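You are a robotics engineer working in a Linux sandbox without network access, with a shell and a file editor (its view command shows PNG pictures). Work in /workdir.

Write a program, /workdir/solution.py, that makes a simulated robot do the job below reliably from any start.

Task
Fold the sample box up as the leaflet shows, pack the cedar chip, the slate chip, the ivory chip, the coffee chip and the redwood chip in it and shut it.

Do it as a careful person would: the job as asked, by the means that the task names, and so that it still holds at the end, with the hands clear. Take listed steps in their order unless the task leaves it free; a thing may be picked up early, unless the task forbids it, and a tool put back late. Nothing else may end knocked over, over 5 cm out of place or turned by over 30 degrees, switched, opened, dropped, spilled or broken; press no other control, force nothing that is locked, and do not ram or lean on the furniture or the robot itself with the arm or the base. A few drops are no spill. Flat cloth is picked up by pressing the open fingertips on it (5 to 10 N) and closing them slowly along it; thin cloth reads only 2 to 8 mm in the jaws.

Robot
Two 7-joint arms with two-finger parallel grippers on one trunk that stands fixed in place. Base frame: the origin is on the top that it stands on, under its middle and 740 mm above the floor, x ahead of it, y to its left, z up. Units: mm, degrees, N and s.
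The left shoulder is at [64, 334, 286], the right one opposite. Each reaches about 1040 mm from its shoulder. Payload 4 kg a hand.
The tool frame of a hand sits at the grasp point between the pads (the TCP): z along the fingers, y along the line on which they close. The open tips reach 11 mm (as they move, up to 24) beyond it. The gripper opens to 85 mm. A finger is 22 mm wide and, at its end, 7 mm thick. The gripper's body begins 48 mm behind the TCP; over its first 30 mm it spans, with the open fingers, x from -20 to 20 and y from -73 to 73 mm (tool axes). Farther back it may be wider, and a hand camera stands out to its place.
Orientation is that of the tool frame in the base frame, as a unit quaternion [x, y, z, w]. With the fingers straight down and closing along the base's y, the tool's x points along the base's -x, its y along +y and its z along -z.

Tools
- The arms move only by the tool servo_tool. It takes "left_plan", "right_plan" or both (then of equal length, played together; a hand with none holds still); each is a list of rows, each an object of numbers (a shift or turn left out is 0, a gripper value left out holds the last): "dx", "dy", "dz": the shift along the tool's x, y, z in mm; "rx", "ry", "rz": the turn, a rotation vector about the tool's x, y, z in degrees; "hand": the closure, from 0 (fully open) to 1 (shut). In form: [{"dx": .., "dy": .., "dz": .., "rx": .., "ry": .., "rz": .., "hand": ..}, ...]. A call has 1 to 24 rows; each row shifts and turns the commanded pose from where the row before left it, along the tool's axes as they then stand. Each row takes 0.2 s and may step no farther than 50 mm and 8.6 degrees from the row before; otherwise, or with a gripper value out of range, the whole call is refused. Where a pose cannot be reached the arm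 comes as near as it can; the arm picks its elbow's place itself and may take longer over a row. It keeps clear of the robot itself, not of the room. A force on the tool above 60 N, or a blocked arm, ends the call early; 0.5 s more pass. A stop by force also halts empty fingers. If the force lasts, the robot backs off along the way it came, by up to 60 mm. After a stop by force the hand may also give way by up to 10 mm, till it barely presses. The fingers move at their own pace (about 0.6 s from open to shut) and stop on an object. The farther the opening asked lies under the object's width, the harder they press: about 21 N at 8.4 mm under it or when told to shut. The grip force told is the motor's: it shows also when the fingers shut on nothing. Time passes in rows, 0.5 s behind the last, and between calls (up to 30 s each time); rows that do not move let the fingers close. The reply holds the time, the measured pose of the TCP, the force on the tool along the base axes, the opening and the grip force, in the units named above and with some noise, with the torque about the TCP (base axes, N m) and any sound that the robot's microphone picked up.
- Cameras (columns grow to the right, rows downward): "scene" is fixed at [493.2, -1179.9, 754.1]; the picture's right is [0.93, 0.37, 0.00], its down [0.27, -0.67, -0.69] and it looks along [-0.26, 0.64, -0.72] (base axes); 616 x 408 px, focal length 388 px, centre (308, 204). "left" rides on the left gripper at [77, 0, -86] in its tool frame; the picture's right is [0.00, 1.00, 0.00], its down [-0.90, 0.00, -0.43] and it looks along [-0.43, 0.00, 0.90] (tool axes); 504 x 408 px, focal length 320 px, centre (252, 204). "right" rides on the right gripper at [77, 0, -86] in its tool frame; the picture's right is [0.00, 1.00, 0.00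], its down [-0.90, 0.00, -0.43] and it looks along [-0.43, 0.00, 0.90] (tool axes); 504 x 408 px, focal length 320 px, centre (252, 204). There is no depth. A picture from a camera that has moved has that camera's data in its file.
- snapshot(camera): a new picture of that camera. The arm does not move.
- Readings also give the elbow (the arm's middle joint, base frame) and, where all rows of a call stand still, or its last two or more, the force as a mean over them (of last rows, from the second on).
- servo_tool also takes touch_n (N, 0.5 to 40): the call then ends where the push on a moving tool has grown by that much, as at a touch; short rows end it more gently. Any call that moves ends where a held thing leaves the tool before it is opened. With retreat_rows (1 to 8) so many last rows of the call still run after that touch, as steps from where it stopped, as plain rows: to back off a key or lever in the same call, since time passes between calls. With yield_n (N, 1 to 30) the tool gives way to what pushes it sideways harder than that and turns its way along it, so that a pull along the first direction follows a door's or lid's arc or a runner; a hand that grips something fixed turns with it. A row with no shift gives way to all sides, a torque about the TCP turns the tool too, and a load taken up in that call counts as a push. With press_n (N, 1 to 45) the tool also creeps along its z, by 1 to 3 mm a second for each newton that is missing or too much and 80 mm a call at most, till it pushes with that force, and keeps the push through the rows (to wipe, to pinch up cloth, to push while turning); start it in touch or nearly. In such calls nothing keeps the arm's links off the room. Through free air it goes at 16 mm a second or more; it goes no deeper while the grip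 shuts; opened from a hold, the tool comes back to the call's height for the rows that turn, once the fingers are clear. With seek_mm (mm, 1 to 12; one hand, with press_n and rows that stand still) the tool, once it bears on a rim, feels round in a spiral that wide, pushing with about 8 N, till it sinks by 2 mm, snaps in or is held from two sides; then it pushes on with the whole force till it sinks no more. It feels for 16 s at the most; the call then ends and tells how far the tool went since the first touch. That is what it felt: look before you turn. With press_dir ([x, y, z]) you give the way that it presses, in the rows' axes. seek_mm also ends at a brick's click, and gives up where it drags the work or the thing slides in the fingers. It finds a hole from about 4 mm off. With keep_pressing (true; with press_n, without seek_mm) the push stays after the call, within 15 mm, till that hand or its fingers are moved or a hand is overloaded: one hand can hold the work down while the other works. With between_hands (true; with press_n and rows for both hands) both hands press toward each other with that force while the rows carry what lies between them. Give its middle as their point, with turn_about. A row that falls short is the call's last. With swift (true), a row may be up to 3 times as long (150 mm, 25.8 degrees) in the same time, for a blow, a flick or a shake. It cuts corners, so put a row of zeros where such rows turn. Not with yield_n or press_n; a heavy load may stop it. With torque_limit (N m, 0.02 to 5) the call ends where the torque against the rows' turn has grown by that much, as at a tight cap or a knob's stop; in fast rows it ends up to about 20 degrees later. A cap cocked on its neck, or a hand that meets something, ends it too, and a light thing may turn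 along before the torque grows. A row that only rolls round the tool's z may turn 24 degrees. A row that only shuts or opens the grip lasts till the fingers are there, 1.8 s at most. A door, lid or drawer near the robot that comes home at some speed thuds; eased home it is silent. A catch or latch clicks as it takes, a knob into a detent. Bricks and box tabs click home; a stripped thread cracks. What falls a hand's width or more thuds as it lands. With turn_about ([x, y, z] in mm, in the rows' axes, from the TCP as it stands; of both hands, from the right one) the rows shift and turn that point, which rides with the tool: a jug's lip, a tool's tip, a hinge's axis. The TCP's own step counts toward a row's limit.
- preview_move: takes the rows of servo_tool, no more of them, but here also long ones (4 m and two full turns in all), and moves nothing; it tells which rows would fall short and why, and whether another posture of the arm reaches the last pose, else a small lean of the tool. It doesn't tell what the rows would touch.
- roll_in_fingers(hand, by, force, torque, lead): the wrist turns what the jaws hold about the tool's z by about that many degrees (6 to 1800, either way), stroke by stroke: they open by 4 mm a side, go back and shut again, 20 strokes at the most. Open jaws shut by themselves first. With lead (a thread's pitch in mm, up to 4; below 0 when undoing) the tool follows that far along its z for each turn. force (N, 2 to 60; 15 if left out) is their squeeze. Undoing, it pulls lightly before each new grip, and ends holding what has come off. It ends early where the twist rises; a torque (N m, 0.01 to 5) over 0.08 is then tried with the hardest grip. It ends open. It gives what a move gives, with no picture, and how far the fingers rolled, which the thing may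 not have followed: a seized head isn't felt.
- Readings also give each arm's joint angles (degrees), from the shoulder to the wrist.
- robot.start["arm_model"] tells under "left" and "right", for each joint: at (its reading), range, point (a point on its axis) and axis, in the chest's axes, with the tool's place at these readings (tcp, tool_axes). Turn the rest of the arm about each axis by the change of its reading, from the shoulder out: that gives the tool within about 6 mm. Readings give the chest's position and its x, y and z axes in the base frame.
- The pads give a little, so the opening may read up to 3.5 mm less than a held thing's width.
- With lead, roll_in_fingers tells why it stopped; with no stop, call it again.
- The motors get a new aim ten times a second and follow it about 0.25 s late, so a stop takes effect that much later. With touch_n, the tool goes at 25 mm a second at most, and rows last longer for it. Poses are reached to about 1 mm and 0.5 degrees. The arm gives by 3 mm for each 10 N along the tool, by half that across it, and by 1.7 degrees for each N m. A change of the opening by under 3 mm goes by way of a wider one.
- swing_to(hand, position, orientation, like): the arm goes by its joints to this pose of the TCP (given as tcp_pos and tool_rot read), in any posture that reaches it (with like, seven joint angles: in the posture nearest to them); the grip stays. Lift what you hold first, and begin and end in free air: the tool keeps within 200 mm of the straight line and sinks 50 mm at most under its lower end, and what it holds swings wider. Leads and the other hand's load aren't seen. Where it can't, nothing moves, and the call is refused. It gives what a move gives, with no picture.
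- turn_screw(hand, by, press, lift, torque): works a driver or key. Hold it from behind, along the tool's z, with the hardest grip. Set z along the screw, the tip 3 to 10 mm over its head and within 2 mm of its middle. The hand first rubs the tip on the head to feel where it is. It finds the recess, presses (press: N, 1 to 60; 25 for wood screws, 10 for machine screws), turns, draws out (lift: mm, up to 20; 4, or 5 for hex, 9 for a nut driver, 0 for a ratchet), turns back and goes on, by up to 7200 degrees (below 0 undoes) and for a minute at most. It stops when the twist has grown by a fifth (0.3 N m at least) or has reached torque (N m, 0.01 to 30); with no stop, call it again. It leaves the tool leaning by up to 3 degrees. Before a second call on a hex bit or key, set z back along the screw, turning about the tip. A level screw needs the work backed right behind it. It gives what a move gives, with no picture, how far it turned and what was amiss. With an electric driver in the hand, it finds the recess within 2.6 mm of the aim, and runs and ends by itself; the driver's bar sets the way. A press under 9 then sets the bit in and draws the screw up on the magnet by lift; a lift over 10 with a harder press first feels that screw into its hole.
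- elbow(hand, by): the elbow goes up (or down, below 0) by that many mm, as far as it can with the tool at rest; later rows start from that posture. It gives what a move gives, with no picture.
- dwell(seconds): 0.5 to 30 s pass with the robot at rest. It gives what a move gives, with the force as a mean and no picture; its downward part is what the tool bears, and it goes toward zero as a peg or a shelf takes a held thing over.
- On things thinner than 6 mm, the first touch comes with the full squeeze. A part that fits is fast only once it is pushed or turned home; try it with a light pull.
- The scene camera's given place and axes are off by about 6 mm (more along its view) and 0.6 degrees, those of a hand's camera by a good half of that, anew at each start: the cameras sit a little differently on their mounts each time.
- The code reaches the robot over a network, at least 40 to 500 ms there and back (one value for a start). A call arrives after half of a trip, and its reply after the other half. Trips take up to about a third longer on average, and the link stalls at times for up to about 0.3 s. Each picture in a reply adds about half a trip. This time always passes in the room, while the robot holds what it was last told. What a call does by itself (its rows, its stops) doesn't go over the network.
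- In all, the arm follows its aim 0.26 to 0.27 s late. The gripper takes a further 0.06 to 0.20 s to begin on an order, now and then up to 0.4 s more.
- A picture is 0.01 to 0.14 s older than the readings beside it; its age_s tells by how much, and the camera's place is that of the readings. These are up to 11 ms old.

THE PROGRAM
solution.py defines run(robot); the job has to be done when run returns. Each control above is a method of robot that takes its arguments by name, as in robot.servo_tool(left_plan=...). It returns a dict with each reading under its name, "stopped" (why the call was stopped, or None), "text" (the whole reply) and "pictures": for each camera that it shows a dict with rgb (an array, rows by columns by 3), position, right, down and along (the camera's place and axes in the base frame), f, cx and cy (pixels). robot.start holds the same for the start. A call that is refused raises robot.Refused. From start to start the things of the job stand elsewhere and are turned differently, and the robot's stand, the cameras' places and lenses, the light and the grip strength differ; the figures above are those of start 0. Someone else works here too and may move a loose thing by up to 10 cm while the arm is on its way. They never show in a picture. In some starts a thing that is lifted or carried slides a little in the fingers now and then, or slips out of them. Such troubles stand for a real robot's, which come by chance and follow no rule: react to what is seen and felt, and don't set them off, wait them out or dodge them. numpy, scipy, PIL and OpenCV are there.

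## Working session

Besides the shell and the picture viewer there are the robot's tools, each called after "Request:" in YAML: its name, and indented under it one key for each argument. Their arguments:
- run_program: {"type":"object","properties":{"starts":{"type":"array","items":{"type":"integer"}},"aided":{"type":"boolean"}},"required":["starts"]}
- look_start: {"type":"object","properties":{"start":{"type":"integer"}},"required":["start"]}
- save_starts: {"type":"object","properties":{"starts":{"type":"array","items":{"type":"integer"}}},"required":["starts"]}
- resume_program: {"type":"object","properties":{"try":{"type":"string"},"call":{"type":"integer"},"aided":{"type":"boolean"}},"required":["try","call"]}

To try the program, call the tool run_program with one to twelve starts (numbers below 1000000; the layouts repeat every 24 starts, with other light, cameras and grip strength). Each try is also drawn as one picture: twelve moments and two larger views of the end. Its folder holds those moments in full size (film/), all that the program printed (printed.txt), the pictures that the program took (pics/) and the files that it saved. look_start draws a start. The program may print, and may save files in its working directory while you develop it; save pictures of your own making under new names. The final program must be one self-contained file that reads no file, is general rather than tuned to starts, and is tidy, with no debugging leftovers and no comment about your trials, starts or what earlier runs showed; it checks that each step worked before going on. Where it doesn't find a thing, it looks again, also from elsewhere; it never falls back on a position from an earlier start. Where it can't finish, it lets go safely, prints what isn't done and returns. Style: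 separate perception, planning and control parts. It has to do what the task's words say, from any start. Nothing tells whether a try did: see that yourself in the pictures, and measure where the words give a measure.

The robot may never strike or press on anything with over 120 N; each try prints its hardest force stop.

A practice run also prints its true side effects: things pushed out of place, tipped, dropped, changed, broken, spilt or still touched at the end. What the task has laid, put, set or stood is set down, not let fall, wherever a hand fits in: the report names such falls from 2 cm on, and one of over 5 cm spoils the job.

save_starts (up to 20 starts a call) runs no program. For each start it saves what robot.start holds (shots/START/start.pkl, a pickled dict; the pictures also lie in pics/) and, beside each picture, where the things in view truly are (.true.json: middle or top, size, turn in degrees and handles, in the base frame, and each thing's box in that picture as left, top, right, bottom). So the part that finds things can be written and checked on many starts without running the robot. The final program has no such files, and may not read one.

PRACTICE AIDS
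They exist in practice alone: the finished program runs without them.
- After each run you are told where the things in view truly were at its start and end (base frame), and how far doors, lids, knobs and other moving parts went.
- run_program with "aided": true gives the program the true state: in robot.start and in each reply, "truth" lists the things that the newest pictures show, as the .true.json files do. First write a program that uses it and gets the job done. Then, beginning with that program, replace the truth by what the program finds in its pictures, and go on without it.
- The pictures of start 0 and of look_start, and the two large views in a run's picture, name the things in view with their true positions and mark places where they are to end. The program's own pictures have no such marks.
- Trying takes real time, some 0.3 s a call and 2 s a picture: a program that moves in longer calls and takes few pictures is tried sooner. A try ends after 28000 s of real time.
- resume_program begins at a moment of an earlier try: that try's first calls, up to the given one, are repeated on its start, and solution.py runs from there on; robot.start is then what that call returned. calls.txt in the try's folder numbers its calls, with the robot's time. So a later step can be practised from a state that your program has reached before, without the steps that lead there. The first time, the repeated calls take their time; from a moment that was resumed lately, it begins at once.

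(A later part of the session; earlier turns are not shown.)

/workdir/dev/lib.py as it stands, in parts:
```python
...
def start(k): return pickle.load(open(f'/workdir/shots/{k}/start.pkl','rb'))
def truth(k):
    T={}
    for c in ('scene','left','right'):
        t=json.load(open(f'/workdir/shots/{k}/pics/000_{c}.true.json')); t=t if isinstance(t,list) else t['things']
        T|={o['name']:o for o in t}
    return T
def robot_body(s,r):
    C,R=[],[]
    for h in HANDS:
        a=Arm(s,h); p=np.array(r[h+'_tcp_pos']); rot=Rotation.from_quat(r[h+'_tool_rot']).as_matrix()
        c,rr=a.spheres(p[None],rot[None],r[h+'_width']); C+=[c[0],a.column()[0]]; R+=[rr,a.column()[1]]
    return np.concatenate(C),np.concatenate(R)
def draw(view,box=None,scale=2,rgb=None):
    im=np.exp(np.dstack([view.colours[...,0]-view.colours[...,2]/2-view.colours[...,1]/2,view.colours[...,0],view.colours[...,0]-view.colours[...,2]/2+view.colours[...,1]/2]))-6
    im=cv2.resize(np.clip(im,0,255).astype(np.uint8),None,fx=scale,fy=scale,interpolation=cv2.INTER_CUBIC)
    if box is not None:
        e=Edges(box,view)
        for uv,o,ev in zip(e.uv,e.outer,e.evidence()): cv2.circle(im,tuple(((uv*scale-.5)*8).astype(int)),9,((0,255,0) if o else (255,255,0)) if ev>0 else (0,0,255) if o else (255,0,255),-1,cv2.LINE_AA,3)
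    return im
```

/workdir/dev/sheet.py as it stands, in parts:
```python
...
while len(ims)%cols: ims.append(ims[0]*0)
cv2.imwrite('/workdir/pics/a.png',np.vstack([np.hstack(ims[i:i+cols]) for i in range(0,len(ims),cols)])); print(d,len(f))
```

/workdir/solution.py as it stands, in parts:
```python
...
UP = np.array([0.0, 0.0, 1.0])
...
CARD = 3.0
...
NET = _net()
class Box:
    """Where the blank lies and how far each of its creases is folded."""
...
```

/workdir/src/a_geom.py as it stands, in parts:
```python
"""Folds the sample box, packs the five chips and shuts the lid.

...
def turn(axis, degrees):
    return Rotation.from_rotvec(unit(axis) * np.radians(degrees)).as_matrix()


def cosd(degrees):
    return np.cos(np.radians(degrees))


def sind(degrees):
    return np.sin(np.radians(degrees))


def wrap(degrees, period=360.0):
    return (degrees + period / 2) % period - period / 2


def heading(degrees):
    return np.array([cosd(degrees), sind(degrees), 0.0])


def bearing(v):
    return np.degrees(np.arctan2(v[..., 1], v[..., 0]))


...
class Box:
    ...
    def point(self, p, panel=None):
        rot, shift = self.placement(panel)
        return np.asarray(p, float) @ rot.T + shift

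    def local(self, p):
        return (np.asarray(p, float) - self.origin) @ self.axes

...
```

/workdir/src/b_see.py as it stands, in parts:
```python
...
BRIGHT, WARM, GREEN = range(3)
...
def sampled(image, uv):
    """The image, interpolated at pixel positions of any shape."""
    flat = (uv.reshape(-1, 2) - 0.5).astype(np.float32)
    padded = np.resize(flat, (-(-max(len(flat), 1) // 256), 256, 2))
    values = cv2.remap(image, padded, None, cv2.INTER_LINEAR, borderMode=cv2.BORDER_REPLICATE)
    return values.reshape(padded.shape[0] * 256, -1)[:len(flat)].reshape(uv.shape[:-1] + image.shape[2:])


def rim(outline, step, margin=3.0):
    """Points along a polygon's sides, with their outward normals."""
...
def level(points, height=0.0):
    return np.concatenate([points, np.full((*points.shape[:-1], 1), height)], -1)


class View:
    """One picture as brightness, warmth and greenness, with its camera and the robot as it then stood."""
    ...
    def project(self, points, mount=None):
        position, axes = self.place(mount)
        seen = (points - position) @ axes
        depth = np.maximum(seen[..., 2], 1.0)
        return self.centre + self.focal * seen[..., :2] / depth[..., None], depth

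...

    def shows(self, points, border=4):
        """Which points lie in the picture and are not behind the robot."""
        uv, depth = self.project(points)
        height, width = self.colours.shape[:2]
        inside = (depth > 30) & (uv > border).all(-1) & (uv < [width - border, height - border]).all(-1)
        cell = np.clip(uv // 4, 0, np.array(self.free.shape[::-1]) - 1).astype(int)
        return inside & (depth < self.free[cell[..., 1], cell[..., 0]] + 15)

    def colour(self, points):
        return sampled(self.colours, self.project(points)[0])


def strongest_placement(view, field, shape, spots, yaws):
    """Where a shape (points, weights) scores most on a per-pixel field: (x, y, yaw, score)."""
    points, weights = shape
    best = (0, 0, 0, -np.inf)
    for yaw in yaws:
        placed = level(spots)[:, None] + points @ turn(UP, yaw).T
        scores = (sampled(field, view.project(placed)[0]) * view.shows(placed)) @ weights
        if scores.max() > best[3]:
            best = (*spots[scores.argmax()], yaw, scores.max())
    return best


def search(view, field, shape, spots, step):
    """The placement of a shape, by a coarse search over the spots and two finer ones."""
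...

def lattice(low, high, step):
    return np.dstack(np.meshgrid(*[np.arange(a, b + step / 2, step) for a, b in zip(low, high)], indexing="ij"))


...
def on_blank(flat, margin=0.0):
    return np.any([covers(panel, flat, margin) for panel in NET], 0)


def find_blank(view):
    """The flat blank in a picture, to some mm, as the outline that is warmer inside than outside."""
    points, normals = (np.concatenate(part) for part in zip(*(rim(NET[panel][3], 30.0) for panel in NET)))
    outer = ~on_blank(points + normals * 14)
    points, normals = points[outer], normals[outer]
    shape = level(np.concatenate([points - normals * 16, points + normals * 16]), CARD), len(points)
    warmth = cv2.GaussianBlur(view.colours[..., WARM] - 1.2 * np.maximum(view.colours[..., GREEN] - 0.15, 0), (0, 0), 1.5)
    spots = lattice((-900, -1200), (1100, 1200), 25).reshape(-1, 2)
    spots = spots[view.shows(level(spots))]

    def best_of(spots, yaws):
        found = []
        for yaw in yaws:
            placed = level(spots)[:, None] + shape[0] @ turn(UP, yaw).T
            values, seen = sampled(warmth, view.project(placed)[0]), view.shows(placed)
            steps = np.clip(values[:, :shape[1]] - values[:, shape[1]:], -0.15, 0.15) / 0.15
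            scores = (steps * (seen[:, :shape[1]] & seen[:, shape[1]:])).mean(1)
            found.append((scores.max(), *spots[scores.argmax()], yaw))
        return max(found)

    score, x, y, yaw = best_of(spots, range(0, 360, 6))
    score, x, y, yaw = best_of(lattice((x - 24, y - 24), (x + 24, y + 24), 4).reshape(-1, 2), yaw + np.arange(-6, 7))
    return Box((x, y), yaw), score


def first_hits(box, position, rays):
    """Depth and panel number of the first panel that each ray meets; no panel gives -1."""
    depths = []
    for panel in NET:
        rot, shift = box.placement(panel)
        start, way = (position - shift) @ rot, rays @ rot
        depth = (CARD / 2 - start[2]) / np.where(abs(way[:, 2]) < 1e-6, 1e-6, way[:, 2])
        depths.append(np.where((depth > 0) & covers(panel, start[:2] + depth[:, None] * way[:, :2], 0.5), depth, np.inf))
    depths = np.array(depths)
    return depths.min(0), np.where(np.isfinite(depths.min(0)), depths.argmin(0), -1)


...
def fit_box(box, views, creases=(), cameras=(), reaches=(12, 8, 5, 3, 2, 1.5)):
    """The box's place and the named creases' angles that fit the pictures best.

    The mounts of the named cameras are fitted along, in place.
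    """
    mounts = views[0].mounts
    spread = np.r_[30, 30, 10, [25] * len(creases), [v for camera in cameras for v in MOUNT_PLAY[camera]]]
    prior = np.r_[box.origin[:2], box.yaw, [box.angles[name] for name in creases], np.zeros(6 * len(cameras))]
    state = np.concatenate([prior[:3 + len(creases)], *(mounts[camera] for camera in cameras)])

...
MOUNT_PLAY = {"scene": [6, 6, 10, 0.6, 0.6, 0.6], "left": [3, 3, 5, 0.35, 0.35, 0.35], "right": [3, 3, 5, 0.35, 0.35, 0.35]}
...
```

```bash
cd /workdir && python - <<'E'
s=open('src/b_see.py').read()
a=s.index('def strongest_placement'); b=s.index('def lattice')
s=s[:a]+'''def search(views, fields, inner, outer, spots, clear):
    """Where a shape stands out best: its place, its yaw and the share of its outline that shows.

    `inner` and `outer` are pairs of points astride the outline; a view's field falls by `clear` across it.
    """
    def best_of(spots, yaws):
        found = []
        for yaw in yaws:
            placed = level(spots)[:, None, None] + np.array([inner, outer]) @ turn(UP, yaw).T
            steps, seen = 0.0, 0.0
            for view, field in zip(views, fields):
                values, both = sampled(field, view.project(placed)[0]), view.shows(placed).all(1)
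                steps, seen = steps + np.clip((values[:, 0] - values[:, 1]) / clear, -1, 1) * both, seen + both
            scores = (steps / np.maximum(seen, 1)).mean(1)
            found.append((scores.max(), *spots[scores.argmax()], yaw))
        return max(found)

    spots = spots[np.any([view.shows(level(spots), 0, robot=False) for view in views], 0)]
    _, x, y, yaw = best_of(spots, range(0, 360, 6))
    score, x, y, yaw = best_of(lattice((x - 28, y - 28), (x + 28, y + 28), 4).reshape(-1, 2), yaw + np.arange(-7, 8))
    return np.array([x, y]), yaw, score


'''+s[b:]
a=s.index('def find_blank'); b=s.index('def first_hits')
s=s[:a]+'''def find_blank(views):
    """The flat blank, as the outline that is warmer inside than outside, and how much of that shows."""
    points, normals = (np.concatenate(part) for part in zip(*(rim(NET[panel][3], 36.0) for panel in NET)))
    free = ~on_blank(points + normals * 14)
    inner, outer = (level(points[free] + normals[free] * reach, CARD) for reach in (-16, 16))
    fields = [cv2.GaussianBlur(view.colours[..., WARM] - 1.2 * np.maximum(view.colours[..., GREEN] - 0.15, 0), (0, 0), 1.5)
              for view in views]
    place, yaw, score = search(views, fields, inner, outer, lattice((-700, -1100), (1000, 1100), 28).reshape(-1, 2), 0.15)
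    return Box(place, yaw), score


'''+s[b:]
s=s.replace('''    def shows(self, points, border=4):''','''    def shows(self, points, border=4, robot=True):''').replace("return inside & (depth < self.free[cell[..., 1], cell[..., 0]] + 15)","return inside & (depth < self.free[cell[..., 1], cell[..., 0]] + 15) if robot else inside")
s+='''

# ---- the room ------------------------------------------------------------------------

LEAFLET_SIZE, LEAFLET_LEAN, LEAFLET_DEPTH = (420.0, 305.0), 30.0, 193.0


def table_colour(view, box):
    """The colour of the table next to the flat blank, or None if the view shows too little of that."""
    flat = lattice((-220, -250), (220, 400), 10).reshape(-1, 2)
    ring = box.point(level(flat[on_blank(flat, 60) & ~on_blank(flat, 25)]))
    return usual_colour(view, ring)


def usual_colour(view, points):
    colours = view.colour(points[view.shows(points)])
    if len(colours) < 60:
        return None
    colours = colours[::len(colours) // 400 + 1]
    alike = np.linalg.norm((colours[:, None] - colours) * [0.25, 1, 1], axis=-1) < 0.05
    return np.median(colours[alike[alike.sum(1).argmax()]], 0)


def like_table(colours, table):
    off = colours - table
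    return (off[..., BRIGHT] > -0.7) & (abs(off[..., WARM] - 0.02) < 0.1) & (abs(off[..., GREEN]) < 0.08)


class Leaflet:
    """The leaning sheet; its frame has the origin amid its bottom edge and Y to its back."""

    def __init__(self, place, yaw):
        self.origin, self.axes = level(np.asarray(place, float)), turn(UP, yaw)

    @staticmethod
    def sheet(flat):
        return flat[:, :1] * [1, 0, 0] + flat[:, 1:] * [0, sind(LEAFLET_LEAN), cosd(LEAFLET_LEAN)]

    def corners(self):
        width, height = LEAFLET_SIZE
        wedge = [(0, 0), (height * sind(LEAFLET_LEAN), height * cosd(LEAFLET_LEAN)), (LEAFLET_DEPTH, 0)]
        return np.array([(x, y, z) for x in (-width / 2, width / 2) for y, z in wedge]) @ self.axes.T + self.origin

    def hides(self, view, points):
        if view.project(self.corners())[1].min() < 30:
            return np.zeros(points.shape[:-1], bool)
        hull = ConvexHull(view.project(self.corners())[0]).equations
        return (view.project(points)[0] @ hull[:, :2].T + hull[:, 2] < 9).all(-1)


def find_leaflet(views, tables, near):
    """The leaflet, as the sheet that is whiter than the table, and how much of its outline shows."""
    width, height = LEAFLET_SIZE
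    points, normals = rim([(-width / 2, 0), (width / 2, 0), (width / 2, height), (-width / 2, height)], 36.0)
    fields = []
    for view, table in zip(views, tables):
        off = cv2.GaussianBlur(view.colours, (0, 0), 1.0) - table
        pale = -(off[..., WARM] + off[..., GREEN])
        white = np.clip((pale - 0.03) / 0.06, 0, 1) * np.clip((0.34 - pale) / 0.08, 0, 1) * (off[..., BRIGHT] > -0.5)
        fields.append(cv2.GaussianBlur(cv2.morphologyEx(white, cv2.MORPH_CLOSE, np.ones((7, 7))), (0, 0), 1.5))
    inner, outer = (Leaflet.sheet(points + normals * reach) for reach in (-18, 18))
    place, yaw, score = search(views, fields, inner, outer, lattice(near[:2] - 700, near[:2] + 700, 28).reshape(-1, 2), 0.7)
    return Leaflet(place, yaw), score


class Table:
    """The table's top: for four directions at right angles, how far out it reaches."""

    def __init__(self, yaw, reaches):
        self.yaw, self.reaches = yaw, np.array(reaches, float)
        self.normals = np.array([heading(yaw + 90 * k)[:2] for k in range(4)])

    def depth(self, points):
        """How far inside the table's outline the points lie."""
        return (self.reaches - points[..., :2] @ self.normals.T).min(-1)


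def find_table(views, tables, box, leaflet):
    """The rectangle of the nearest straight lines round the blank at which the table's colour ends."""
    cell, half = 6.0, 150
    ground = level(lattice(box.origin[:2] - half * cell, box.origin[:2] + half * cell, cell))
    hidden = on_blank(box.local(ground)[..., :2], 25)
    plans = []
    for view, table in zip(views, tables):
        colours = cv2.GaussianBlur(view.colour(ground), (0, 0), 0.8)
        seen = view.shows(ground) & ~hidden & ~leaflet.hides(view, ground)
        plans.append(np.dstack([colours, np.where(seen, 1 + like_table(colours, table), 0)]).astype(np.float32))

    def lines(yaw):
        """For each distance from the blank in that direction, the length of edge less that of plain table."""
        steps, inside = 0.0, 0.0
        for plan in plans:
            turned = cv2.warpAffine(plan, cv2.getRotationMatrix2D((half, half), -yaw, 1), plan.shape[:2],
                                    flags=cv2.INTER_NEAREST)
            inner, outer = turned[half - 2:-4], turned[half + 2:]
            counts = (inner[..., 3] == 2) & (outer[..., 3] > 0)
            step = np.linalg.norm(inner[..., :3] - outer[..., :3], axis=-1)
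            steps, inside = steps + np.clip(step / 0.12, 0, 1) * counts, inside + counts
        return cell * ((steps - 0.55 * inside) / np.maximum(inside, 1)).sum(1), (inside > 0).sum(1)

    def edge(yaw):
        score, plain = lines(yaw)
        if score.max() < 45:
            return 0.0, cell * max(np.flatnonzero(plain > 10), default=30)
        first = np.flatnonzero(score >= max(0.4 * score.max(), 45))[0]
        band = np.maximum(score[first:first + 5] - 0.4 * score[first:first + 5].max(), 0)
        return score[first:first + 5].max(), cell * (first + band @ np.arange(len(band)) / band.sum())

    yaw = max(np.arange(0, 90, 1.0), key=lambda yaw: sum(edge(yaw + 90 * k)[0] for k in range(4)))
    return Table(yaw, [edge(yaw + 90 * k)[1] + box.origin @ heading(yaw + 90 * k) for k in range(4)])
'''
open('src/b_see.py','w').write(s)
E
cat > dev/p1.py <<'E'
exec(open('/workdir/dev/lib.py').read())
from multiprocessing import Pool
def one(k):
    s=start(k); TT=truth(k); T=TT['sample box']; M={c:np.zeros(6) for c in MOUNT_PLAY}; t=time.time()
    V=[View(c,s['pictures'][c],robot_body(s,s),M) for c in MOUNT_PLAY]
    b,sc=find_blank(V[:1])
    if sc<.7: b,sc=find_blank(V)
    f=fit_box(b,V,cameras=('scene',)); t1=time.time()
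    tc=[table_colour(v,f) for v in V]; VV=[v for v,c in zip(V,tc) if c is not None]; tc=[c for c in tc if c is not None]
    L,ls=find_leaflet(VV[:1],tc,f.origin); t2=time.time(); tb=find_table(VV,tc,f,L)
    print(k,round(sc,2),f.origin[:2]-T['centre'][:2],round(wrap(f.yaw-T['yaw']),1),len(VV),'leaf',round(ls,2),(L.origin+L.axes[:,1]*96)[:2],round(bearing(L.axes[:,0])),TT.get('leaflet',{}).get('centre'),TT.get('leaflet',{}).get('yaw'),'table',tb.yaw,tb.reaches,round(t1-t),round(t2-t1),round(time.time()-t2),flush=True)
    v=V[0]; im=draw(v,None,1); c=v.project(L.corners())[0].astype(int)
    cv2.polylines(im,[c[[0,1,4,3]]],True,(255,0,0),1)
    P=[np.linalg.solve(tb.normals[[i,(i+1)%4]],tb.reaches[[i,(i+1)%4]]) for i in range(4)]
    for i in range(4):
        uv,d=v.project(level(np.linspace(P[i],P[i-1],120)))
        for u in uv[d>30]: cv2.circle(im,tuple(np.clip(u,-9,999).astype(int).tolist()),1,(0,0,255),-1)
    im=cv2.resize(im,(462,306),interpolation=cv2.INTER_AREA); cv2.putText(im,str(k),(5,20),0,.7,(0,255,255),2); return im
cv2.setNumThreads(1)
ims=Pool(2).map(one,range(24),1)
cv2.imwrite('pics/a.png',np.vstack([np.hstack(ims[i:i+4]) for i in range(0,24,4)]))
E
OMP_NUM_THREADS=1 OPENBLAS_NUM_THREADS=1 python dev/p1.py
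```

```text
1 1.0 [2.6 1.3] -0.2 2 leaf 0.6 [ -56.6 -653.9] 70 [-64.0, -649.0, 133.0] 72.0 table 0.0 [ 452.6  133.3 -191.9 1026.3] 3 1 1
0 0.96 [1.1 0.7] 0.7 3 leaf 0.97 [ -49.8 -654.9] 88 None None table 1.0 [447.1 356.9 -27.5 930.7] 2 1 1
3 0.74 [  39.1 -134.5] 177.7 3 leaf 0.49 [ -31.7 -669.8] 86 None None table 0.0 [ 454.2  -73.4  231.9 1349.3] 1 1 1
2 1.0 [-2.8 -5.4] 0.4 2 leaf 1.0 [ -89.6 -629.7] 86 None None table 0.0 [ 455.6  335.6 -172.1  934.6] 2 1 1
4 0.9 [ 9.9 -5.6] 0.1 1 leaf 0.87 [482.  652.7] -82 [480.0, 654.0, 133.0] -81.0 table 0.0 [ 637.7 1018.6   43.3  256.6] 2 1 1
5 1.0 [ 2.  -2.8] 0.5 2 leaf 0.92 [-121.5 -533.2] 80 None None table 89.0 [386.5 275.2 880.9 407.2] 2 1 1
7 0.95 [-2.  -6.3] -0.0 2 leaf 0.87 [-143.2 -423. ] 79 None None table 1.0 [392.5 387.3 284.6 885.1] 2 1 1
6 0.72 [0.2 3.4] 0.6 3 leaf 0.8 [-103.8 -361.6] 90 None None table 89.0 [426.  229.7 822.2 454.5] 6 1 1
8 0.99 [-2.9 -0.4] -0.0 2 leaf 0.97 [-136.8 -566.1] 88 None None table 0.0 [402.7 386.6 281.  875.7] 2 1 1
9 0.94 [2.4 1. ] 0.3 2 leaf 0.58 [ -50.6 -654. ] 90 None None table 0.0 [ 457.    69.9 -112.8  924.9] 1 1 1
10 0.97 [-0.7 -1.9] 0.1 2 leaf 1.0 [-137.7 -554.9] 90 None None table 1.0 [396.3 385.6 280.1 882.3] 3 1 1
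11 1.0 [0.8 1.1] 0.0 2 leaf 0.83 [-136.1 -390.9] 87 None None table 0.0 [ 401.9 -230.   -42.7  874.3] 2 1 1
12 1.0 [ 2.8 -0.1] -0.6 2 leaf 0.9 [-118.7 -510.4] 80 None None table 0.0 [405.3 364.9 -54.7 872.6] 2 1 1
13 1.0 [-1.4 -2.2] -0.5 2 leaf 0.91 [ -99.4 -511.9] 91 None None table 0.0 [452.  453.8 -27.2 823.9] 3 1 1
14 1.0 [0.8 1.4] 0.1 3 leaf 0.66 [ 287.9 -493. ] 148 [281.0, -500.0, 133.0] 149.0 table 45.0 [407.  306.5 267.7 973.7] 1 1 2
15 0.91 [-0.5  1.8] -0.3 2 leaf 0.67 [-106.  -609.1] 84 None None table 0.0 [ 454.7 -119.2  -95.3 1024.4] 1 1 1
16 1.0 [2.1 2.7] 0.4 3 leaf 1.0 [ -49.9 -626. ] 88 None None table 0.0 [453.8 338.7 -28.7 925.4] 3 2 2
17 1.0 [-1.   3.1] -0.3 2 leaf 0.79 [481.  474.7] -98 [490.0, 461.0, 133.0] -96.0 table 88.0 [842.5  59.4 334.3 620.3] 3 2 1
19 0.97 [ 0.4 -0.9] -0.4 2 leaf 0.76 [ -50.3 -629.1] 75 None None table 1.0 [ 453.9 -199.4  -94.1  928.4] 2 1 1
18 1.0 [-1.9 -2.3] 0.9 2 leaf 0.99 [ -72.2 -682.8] 74 None None table 1.0 [ 438.1  209.3 -302.  1039.3] 3 1 1
20 1.0 [-3.3 -3.2] 0.1 2 leaf 1.0 [ -82.2 -612.5] 89 None None table 0.0 [ 455.3  260.3 -196.1  928.6] 3 2 2
21 0.96 [ 4.5 -1.7] 0.6 2 leaf 0.92 [ -99.3 -465.4] 94 None None table 89.0 [429.6 253.  880.  412.4] 3 2 1
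22 0.96 [-1.4 -8.6] -0.7 3 leaf 0.71 [ 304.9 -570.6] 136 [290.0, -567.0, 133.0] 137.0 table 45.0 [397.1 296.  280.5 981.6] 3 1 2
23 1.0 [-1.8 -3.5] 0.9 2 leaf 0.98 [-143.6 -564.5] 81 None None table 1.0 [392.2 349.7 280.  885.2] 3 2 1
```

View /workdir/pics/a.png

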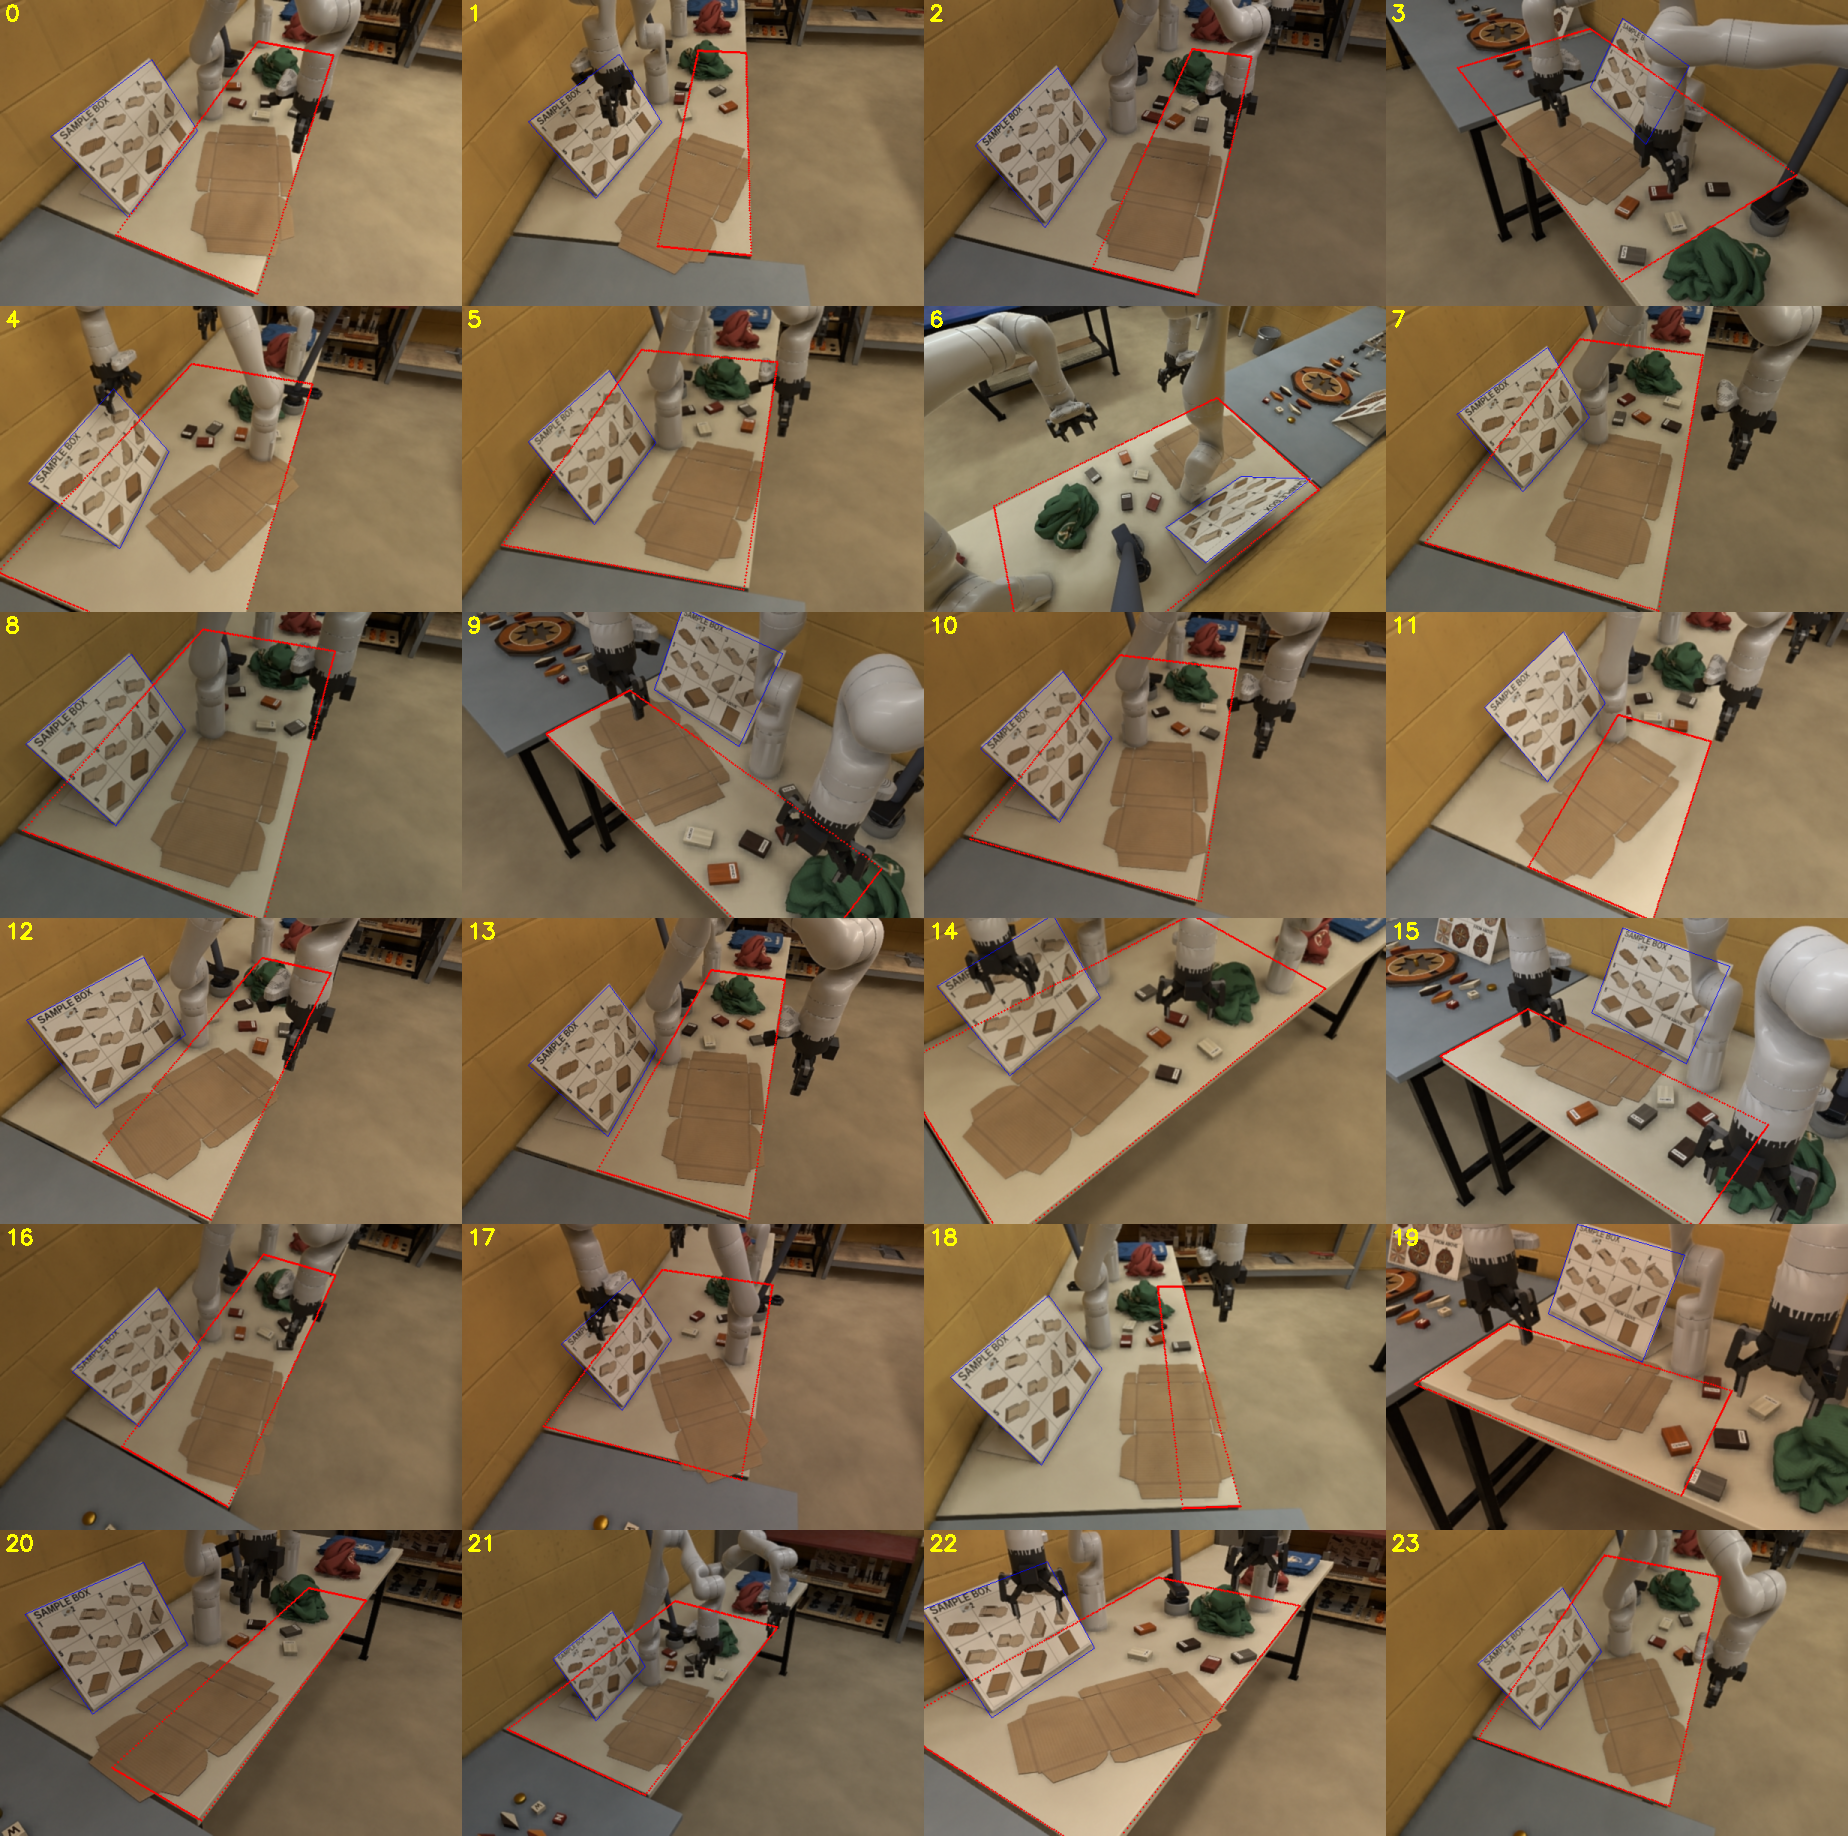

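```bash
cd /workdir; ls; wc -l src/*.py dev/g0.py dev/lib.py; cat mk.sh; cat src/a_geom.py
```

```text
dev
mk.sh
pics
runs
shots
solution.py
src
start0
  161 src/a_geom.py
  356 src/b_see.py
  210 src/c_plan.py
  118 src/d_ctl.py
   54 src/x_dev.py
  588 dev/g0.py
   23 dev/lib.py
 1510 total
#!/bin/bash
cd /workdir; cat src/a_geom.py src/c_plan.py src/d_ctl.py src/x_dev.py dev/g0.py dev/$1.py > solution.py; python -c "import ast;ast.parse(open('solution.py').read())"
"""Folds the sample box, packs the five chips and shuts the lid.

Parts: geometry (the blank's net), perception, planning, control, and the job itself.
Lengths are in mm, angles in degrees, forces in N.
"""
import itertools

import cv2
import numpy as np
from scipy import ndimage, sparse
from scipy.spatial import ConvexHull
from scipy.spatial.transform import Rotation

# ======================================================================================
# Geometry
# ======================================================================================

UP = np.array([0.0, 0.0, 1.0])


class Trouble(Exception):
    """A step could not be planned or did not work."""


def unit(v):
    v = np.asarray(v, float)
    return v / np.maximum(np.linalg.norm(v, axis=-1, keepdims=True), 1e-9)


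def dot(a, b):
    return np.sum(a * b, axis=-1)


def turn(axis, degrees):
    return Rotation.from_rotvec(unit(axis) * np.radians(degrees)).as_matrix()


def cosd(degrees):
    return np.cos(np.radians(degrees))


def sind(degrees):
    return np.sin(np.radians(degrees))


def wrap(degrees, period=360.0):
    return (degrees + period / 2) % period - period / 2


def heading(degrees):
    return np.array([cosd(degrees), sind(degrees), 0.0])


def bearing(v):
    return np.degrees(np.arctan2(v[..., 1], v[..., 0]))


def tool_frame(along, closing):
    """Orientation of a hand whose fingers point `along` and close along `closing`."""
    z = unit(along)
    y = unit(closing - z * (closing @ z))
    return np.column_stack([np.cross(y, z), y, z])


def tip_reach(width):
    """How far the fingertips stand out beyond the TCP at this opening."""
    return np.sqrt(57.5 ** 2 - (width / 2 - 5.7) ** 2) - 33.0


CARD = 3.0
WALL = 48.0
SIDE_X, EAR_Y, END_Y, LID_Y, FLAP_Y, WING_X = 111.5, 83.3, 86.5, 134.4, 297.7, 107.0


def _net():
    """The flat blank: panel -> (parent, point on its crease, direction away from it, outline).

    The origin is the middle of the base, X runs to the right side and Y towards the lid.
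    """
    def strip(half, y0, y1):
        return [(-half, y0), (half, y0), (half, y1), (-half, y1)]

    inner = [(109.5, -141.5), (106.5, -186.5), (80, -186.5), (78, -189.3), (48.5, -189.3), (46.5, -186.5)]
    net = {
        "base": (None, (0, 0), (0, 1), strip(SIDE_X, -END_Y, END_Y)),
        "front wall": ("base", (0, -END_Y), (0, -1), strip(SIDE_X, -END_Y, -134.6)),
        "wall top": ("front wall", (0, -134.6), (0, -1), strip(110.0, -134.6, -141.5)),
        "inner wall": ("wall top", (0, -141.5), (0, -1), inner + [(-x, y) for x, y in inner[::-1]]),
        "back wall": ("base", (0, END_Y), (0, 1), strip(SIDE_X, END_Y, LID_Y)),
        "lid": ("back wall", (0, LID_Y), (0, 1), strip(WING_X, LID_Y, FLAP_Y)),
        "lid flap": ("lid", (0, FLAP_Y), (0, 1), [(-102, FLAP_Y), (102, FLAP_Y), (90, 336), (-90, 336)]),
    }
    for word, s in (("right", 1), ("left", -1)):
        def mirrored(points):
            return [(s * x, y) for x, y in points]

        side = word + " side"
        net[side] = ("base", (s * SIDE_X, 0), (s, 0),
                     mirrored([(SIDE_X, -EAR_Y), (159.5, -EAR_Y), (159.5, EAR_Y), (SIDE_X, EAR_Y)]))
        net[word + " front ear"] = (side, (s * 136, -EAR_Y), (0, -1), mirrored(
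            [(114.5, -EAR_Y), (114.5, -142), (147.5, -142), (157.5, -123.5), (157.5, -EAR_Y)]))
        net[word + " back ear"] = (side, (s * 136, EAR_Y), (0, 1), mirrored(
            [(114.5, EAR_Y), (114.5, 137.5), (147.5, 137.5), (157.5, 118.5), (157.5, EAR_Y)]))
        net[word + " lid wing"] = ("lid", (s * WING_X, 225), (s, 0), mirrored(
            [(WING_X, 140), (117, 146), (126, 152), (137, 167), (146.8, 185), (146.5, 275), (WING_X, 290)]))
    return {name: (parent, np.array([*at, CARD / 2]), np.array([*out, 0.0]), np.array(outline, float))
            for name, (parent, at, out, outline) in net.items()}


NET = _net()


class Box:
    """Where the blank lies and how far each of its creases is folded."""

    def __init__(self, origin, yaw, angles=None):
        self.origin = np.array([origin[0], origin[1], 0.0])
        self.yaw = float(yaw)
        self.angles = dict.fromkeys(NET, 0.0) | (angles or {})
        self.axes = turn(UP, self.yaw)
        self._placed = {None: (self.axes, self.origin)}

    def folded(self, angles):
        return Box(self.origin, self.yaw, self.angles | angles)

    def placement(self, panel):
        """Rotation and shift that take the panel from the flat net to the base frame."""
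        if panel not in self._placed:
            parent, at, out, _ = NET[panel]
            rot, shift = self.placement(parent)
            own = turn(np.cross(out, UP), self.angles[panel])
            self._placed[panel] = rot @ own, shift + rot @ (at - own @ at)
        return self._placed[panel]

    def point(self, p, panel=None):
        rot, shift = self.placement(panel)
        return np.asarray(p, float) @ rot.T + shift

    def local(self, p):
        return (np.asarray(p, float) - self.origin) @ self.axes

    def outline(self, panel, height=CARD / 2):
        flat = NET[panel][3]
        return self.point(np.column_stack([flat, np.full(len(flat), height)]), panel)

    def crease(self, panel):
        """A point on the panel's crease, its unfolded direction and the side it folds to."""
        parent, at, out, _ = NET[panel]
        rot = self.placement(parent)[0]
        return self.point(at, parent), rot @ out, rot @ UP

    def plates(self, without=()):
        """The panels as rectangles (middle, axes, half sizes)."""
        plates = []
        for panel, (_, _, _, flat) in NET.items():
            if panel not in without:
                low, high = flat.min(0), flat.max(0)
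                plates.append((self.point([*(low + high) / 2, CARD / 2], panel), self.placement(panel)[0],
                               np.array([*(high - low) / 2, CARD / 2])))
        return plates
```

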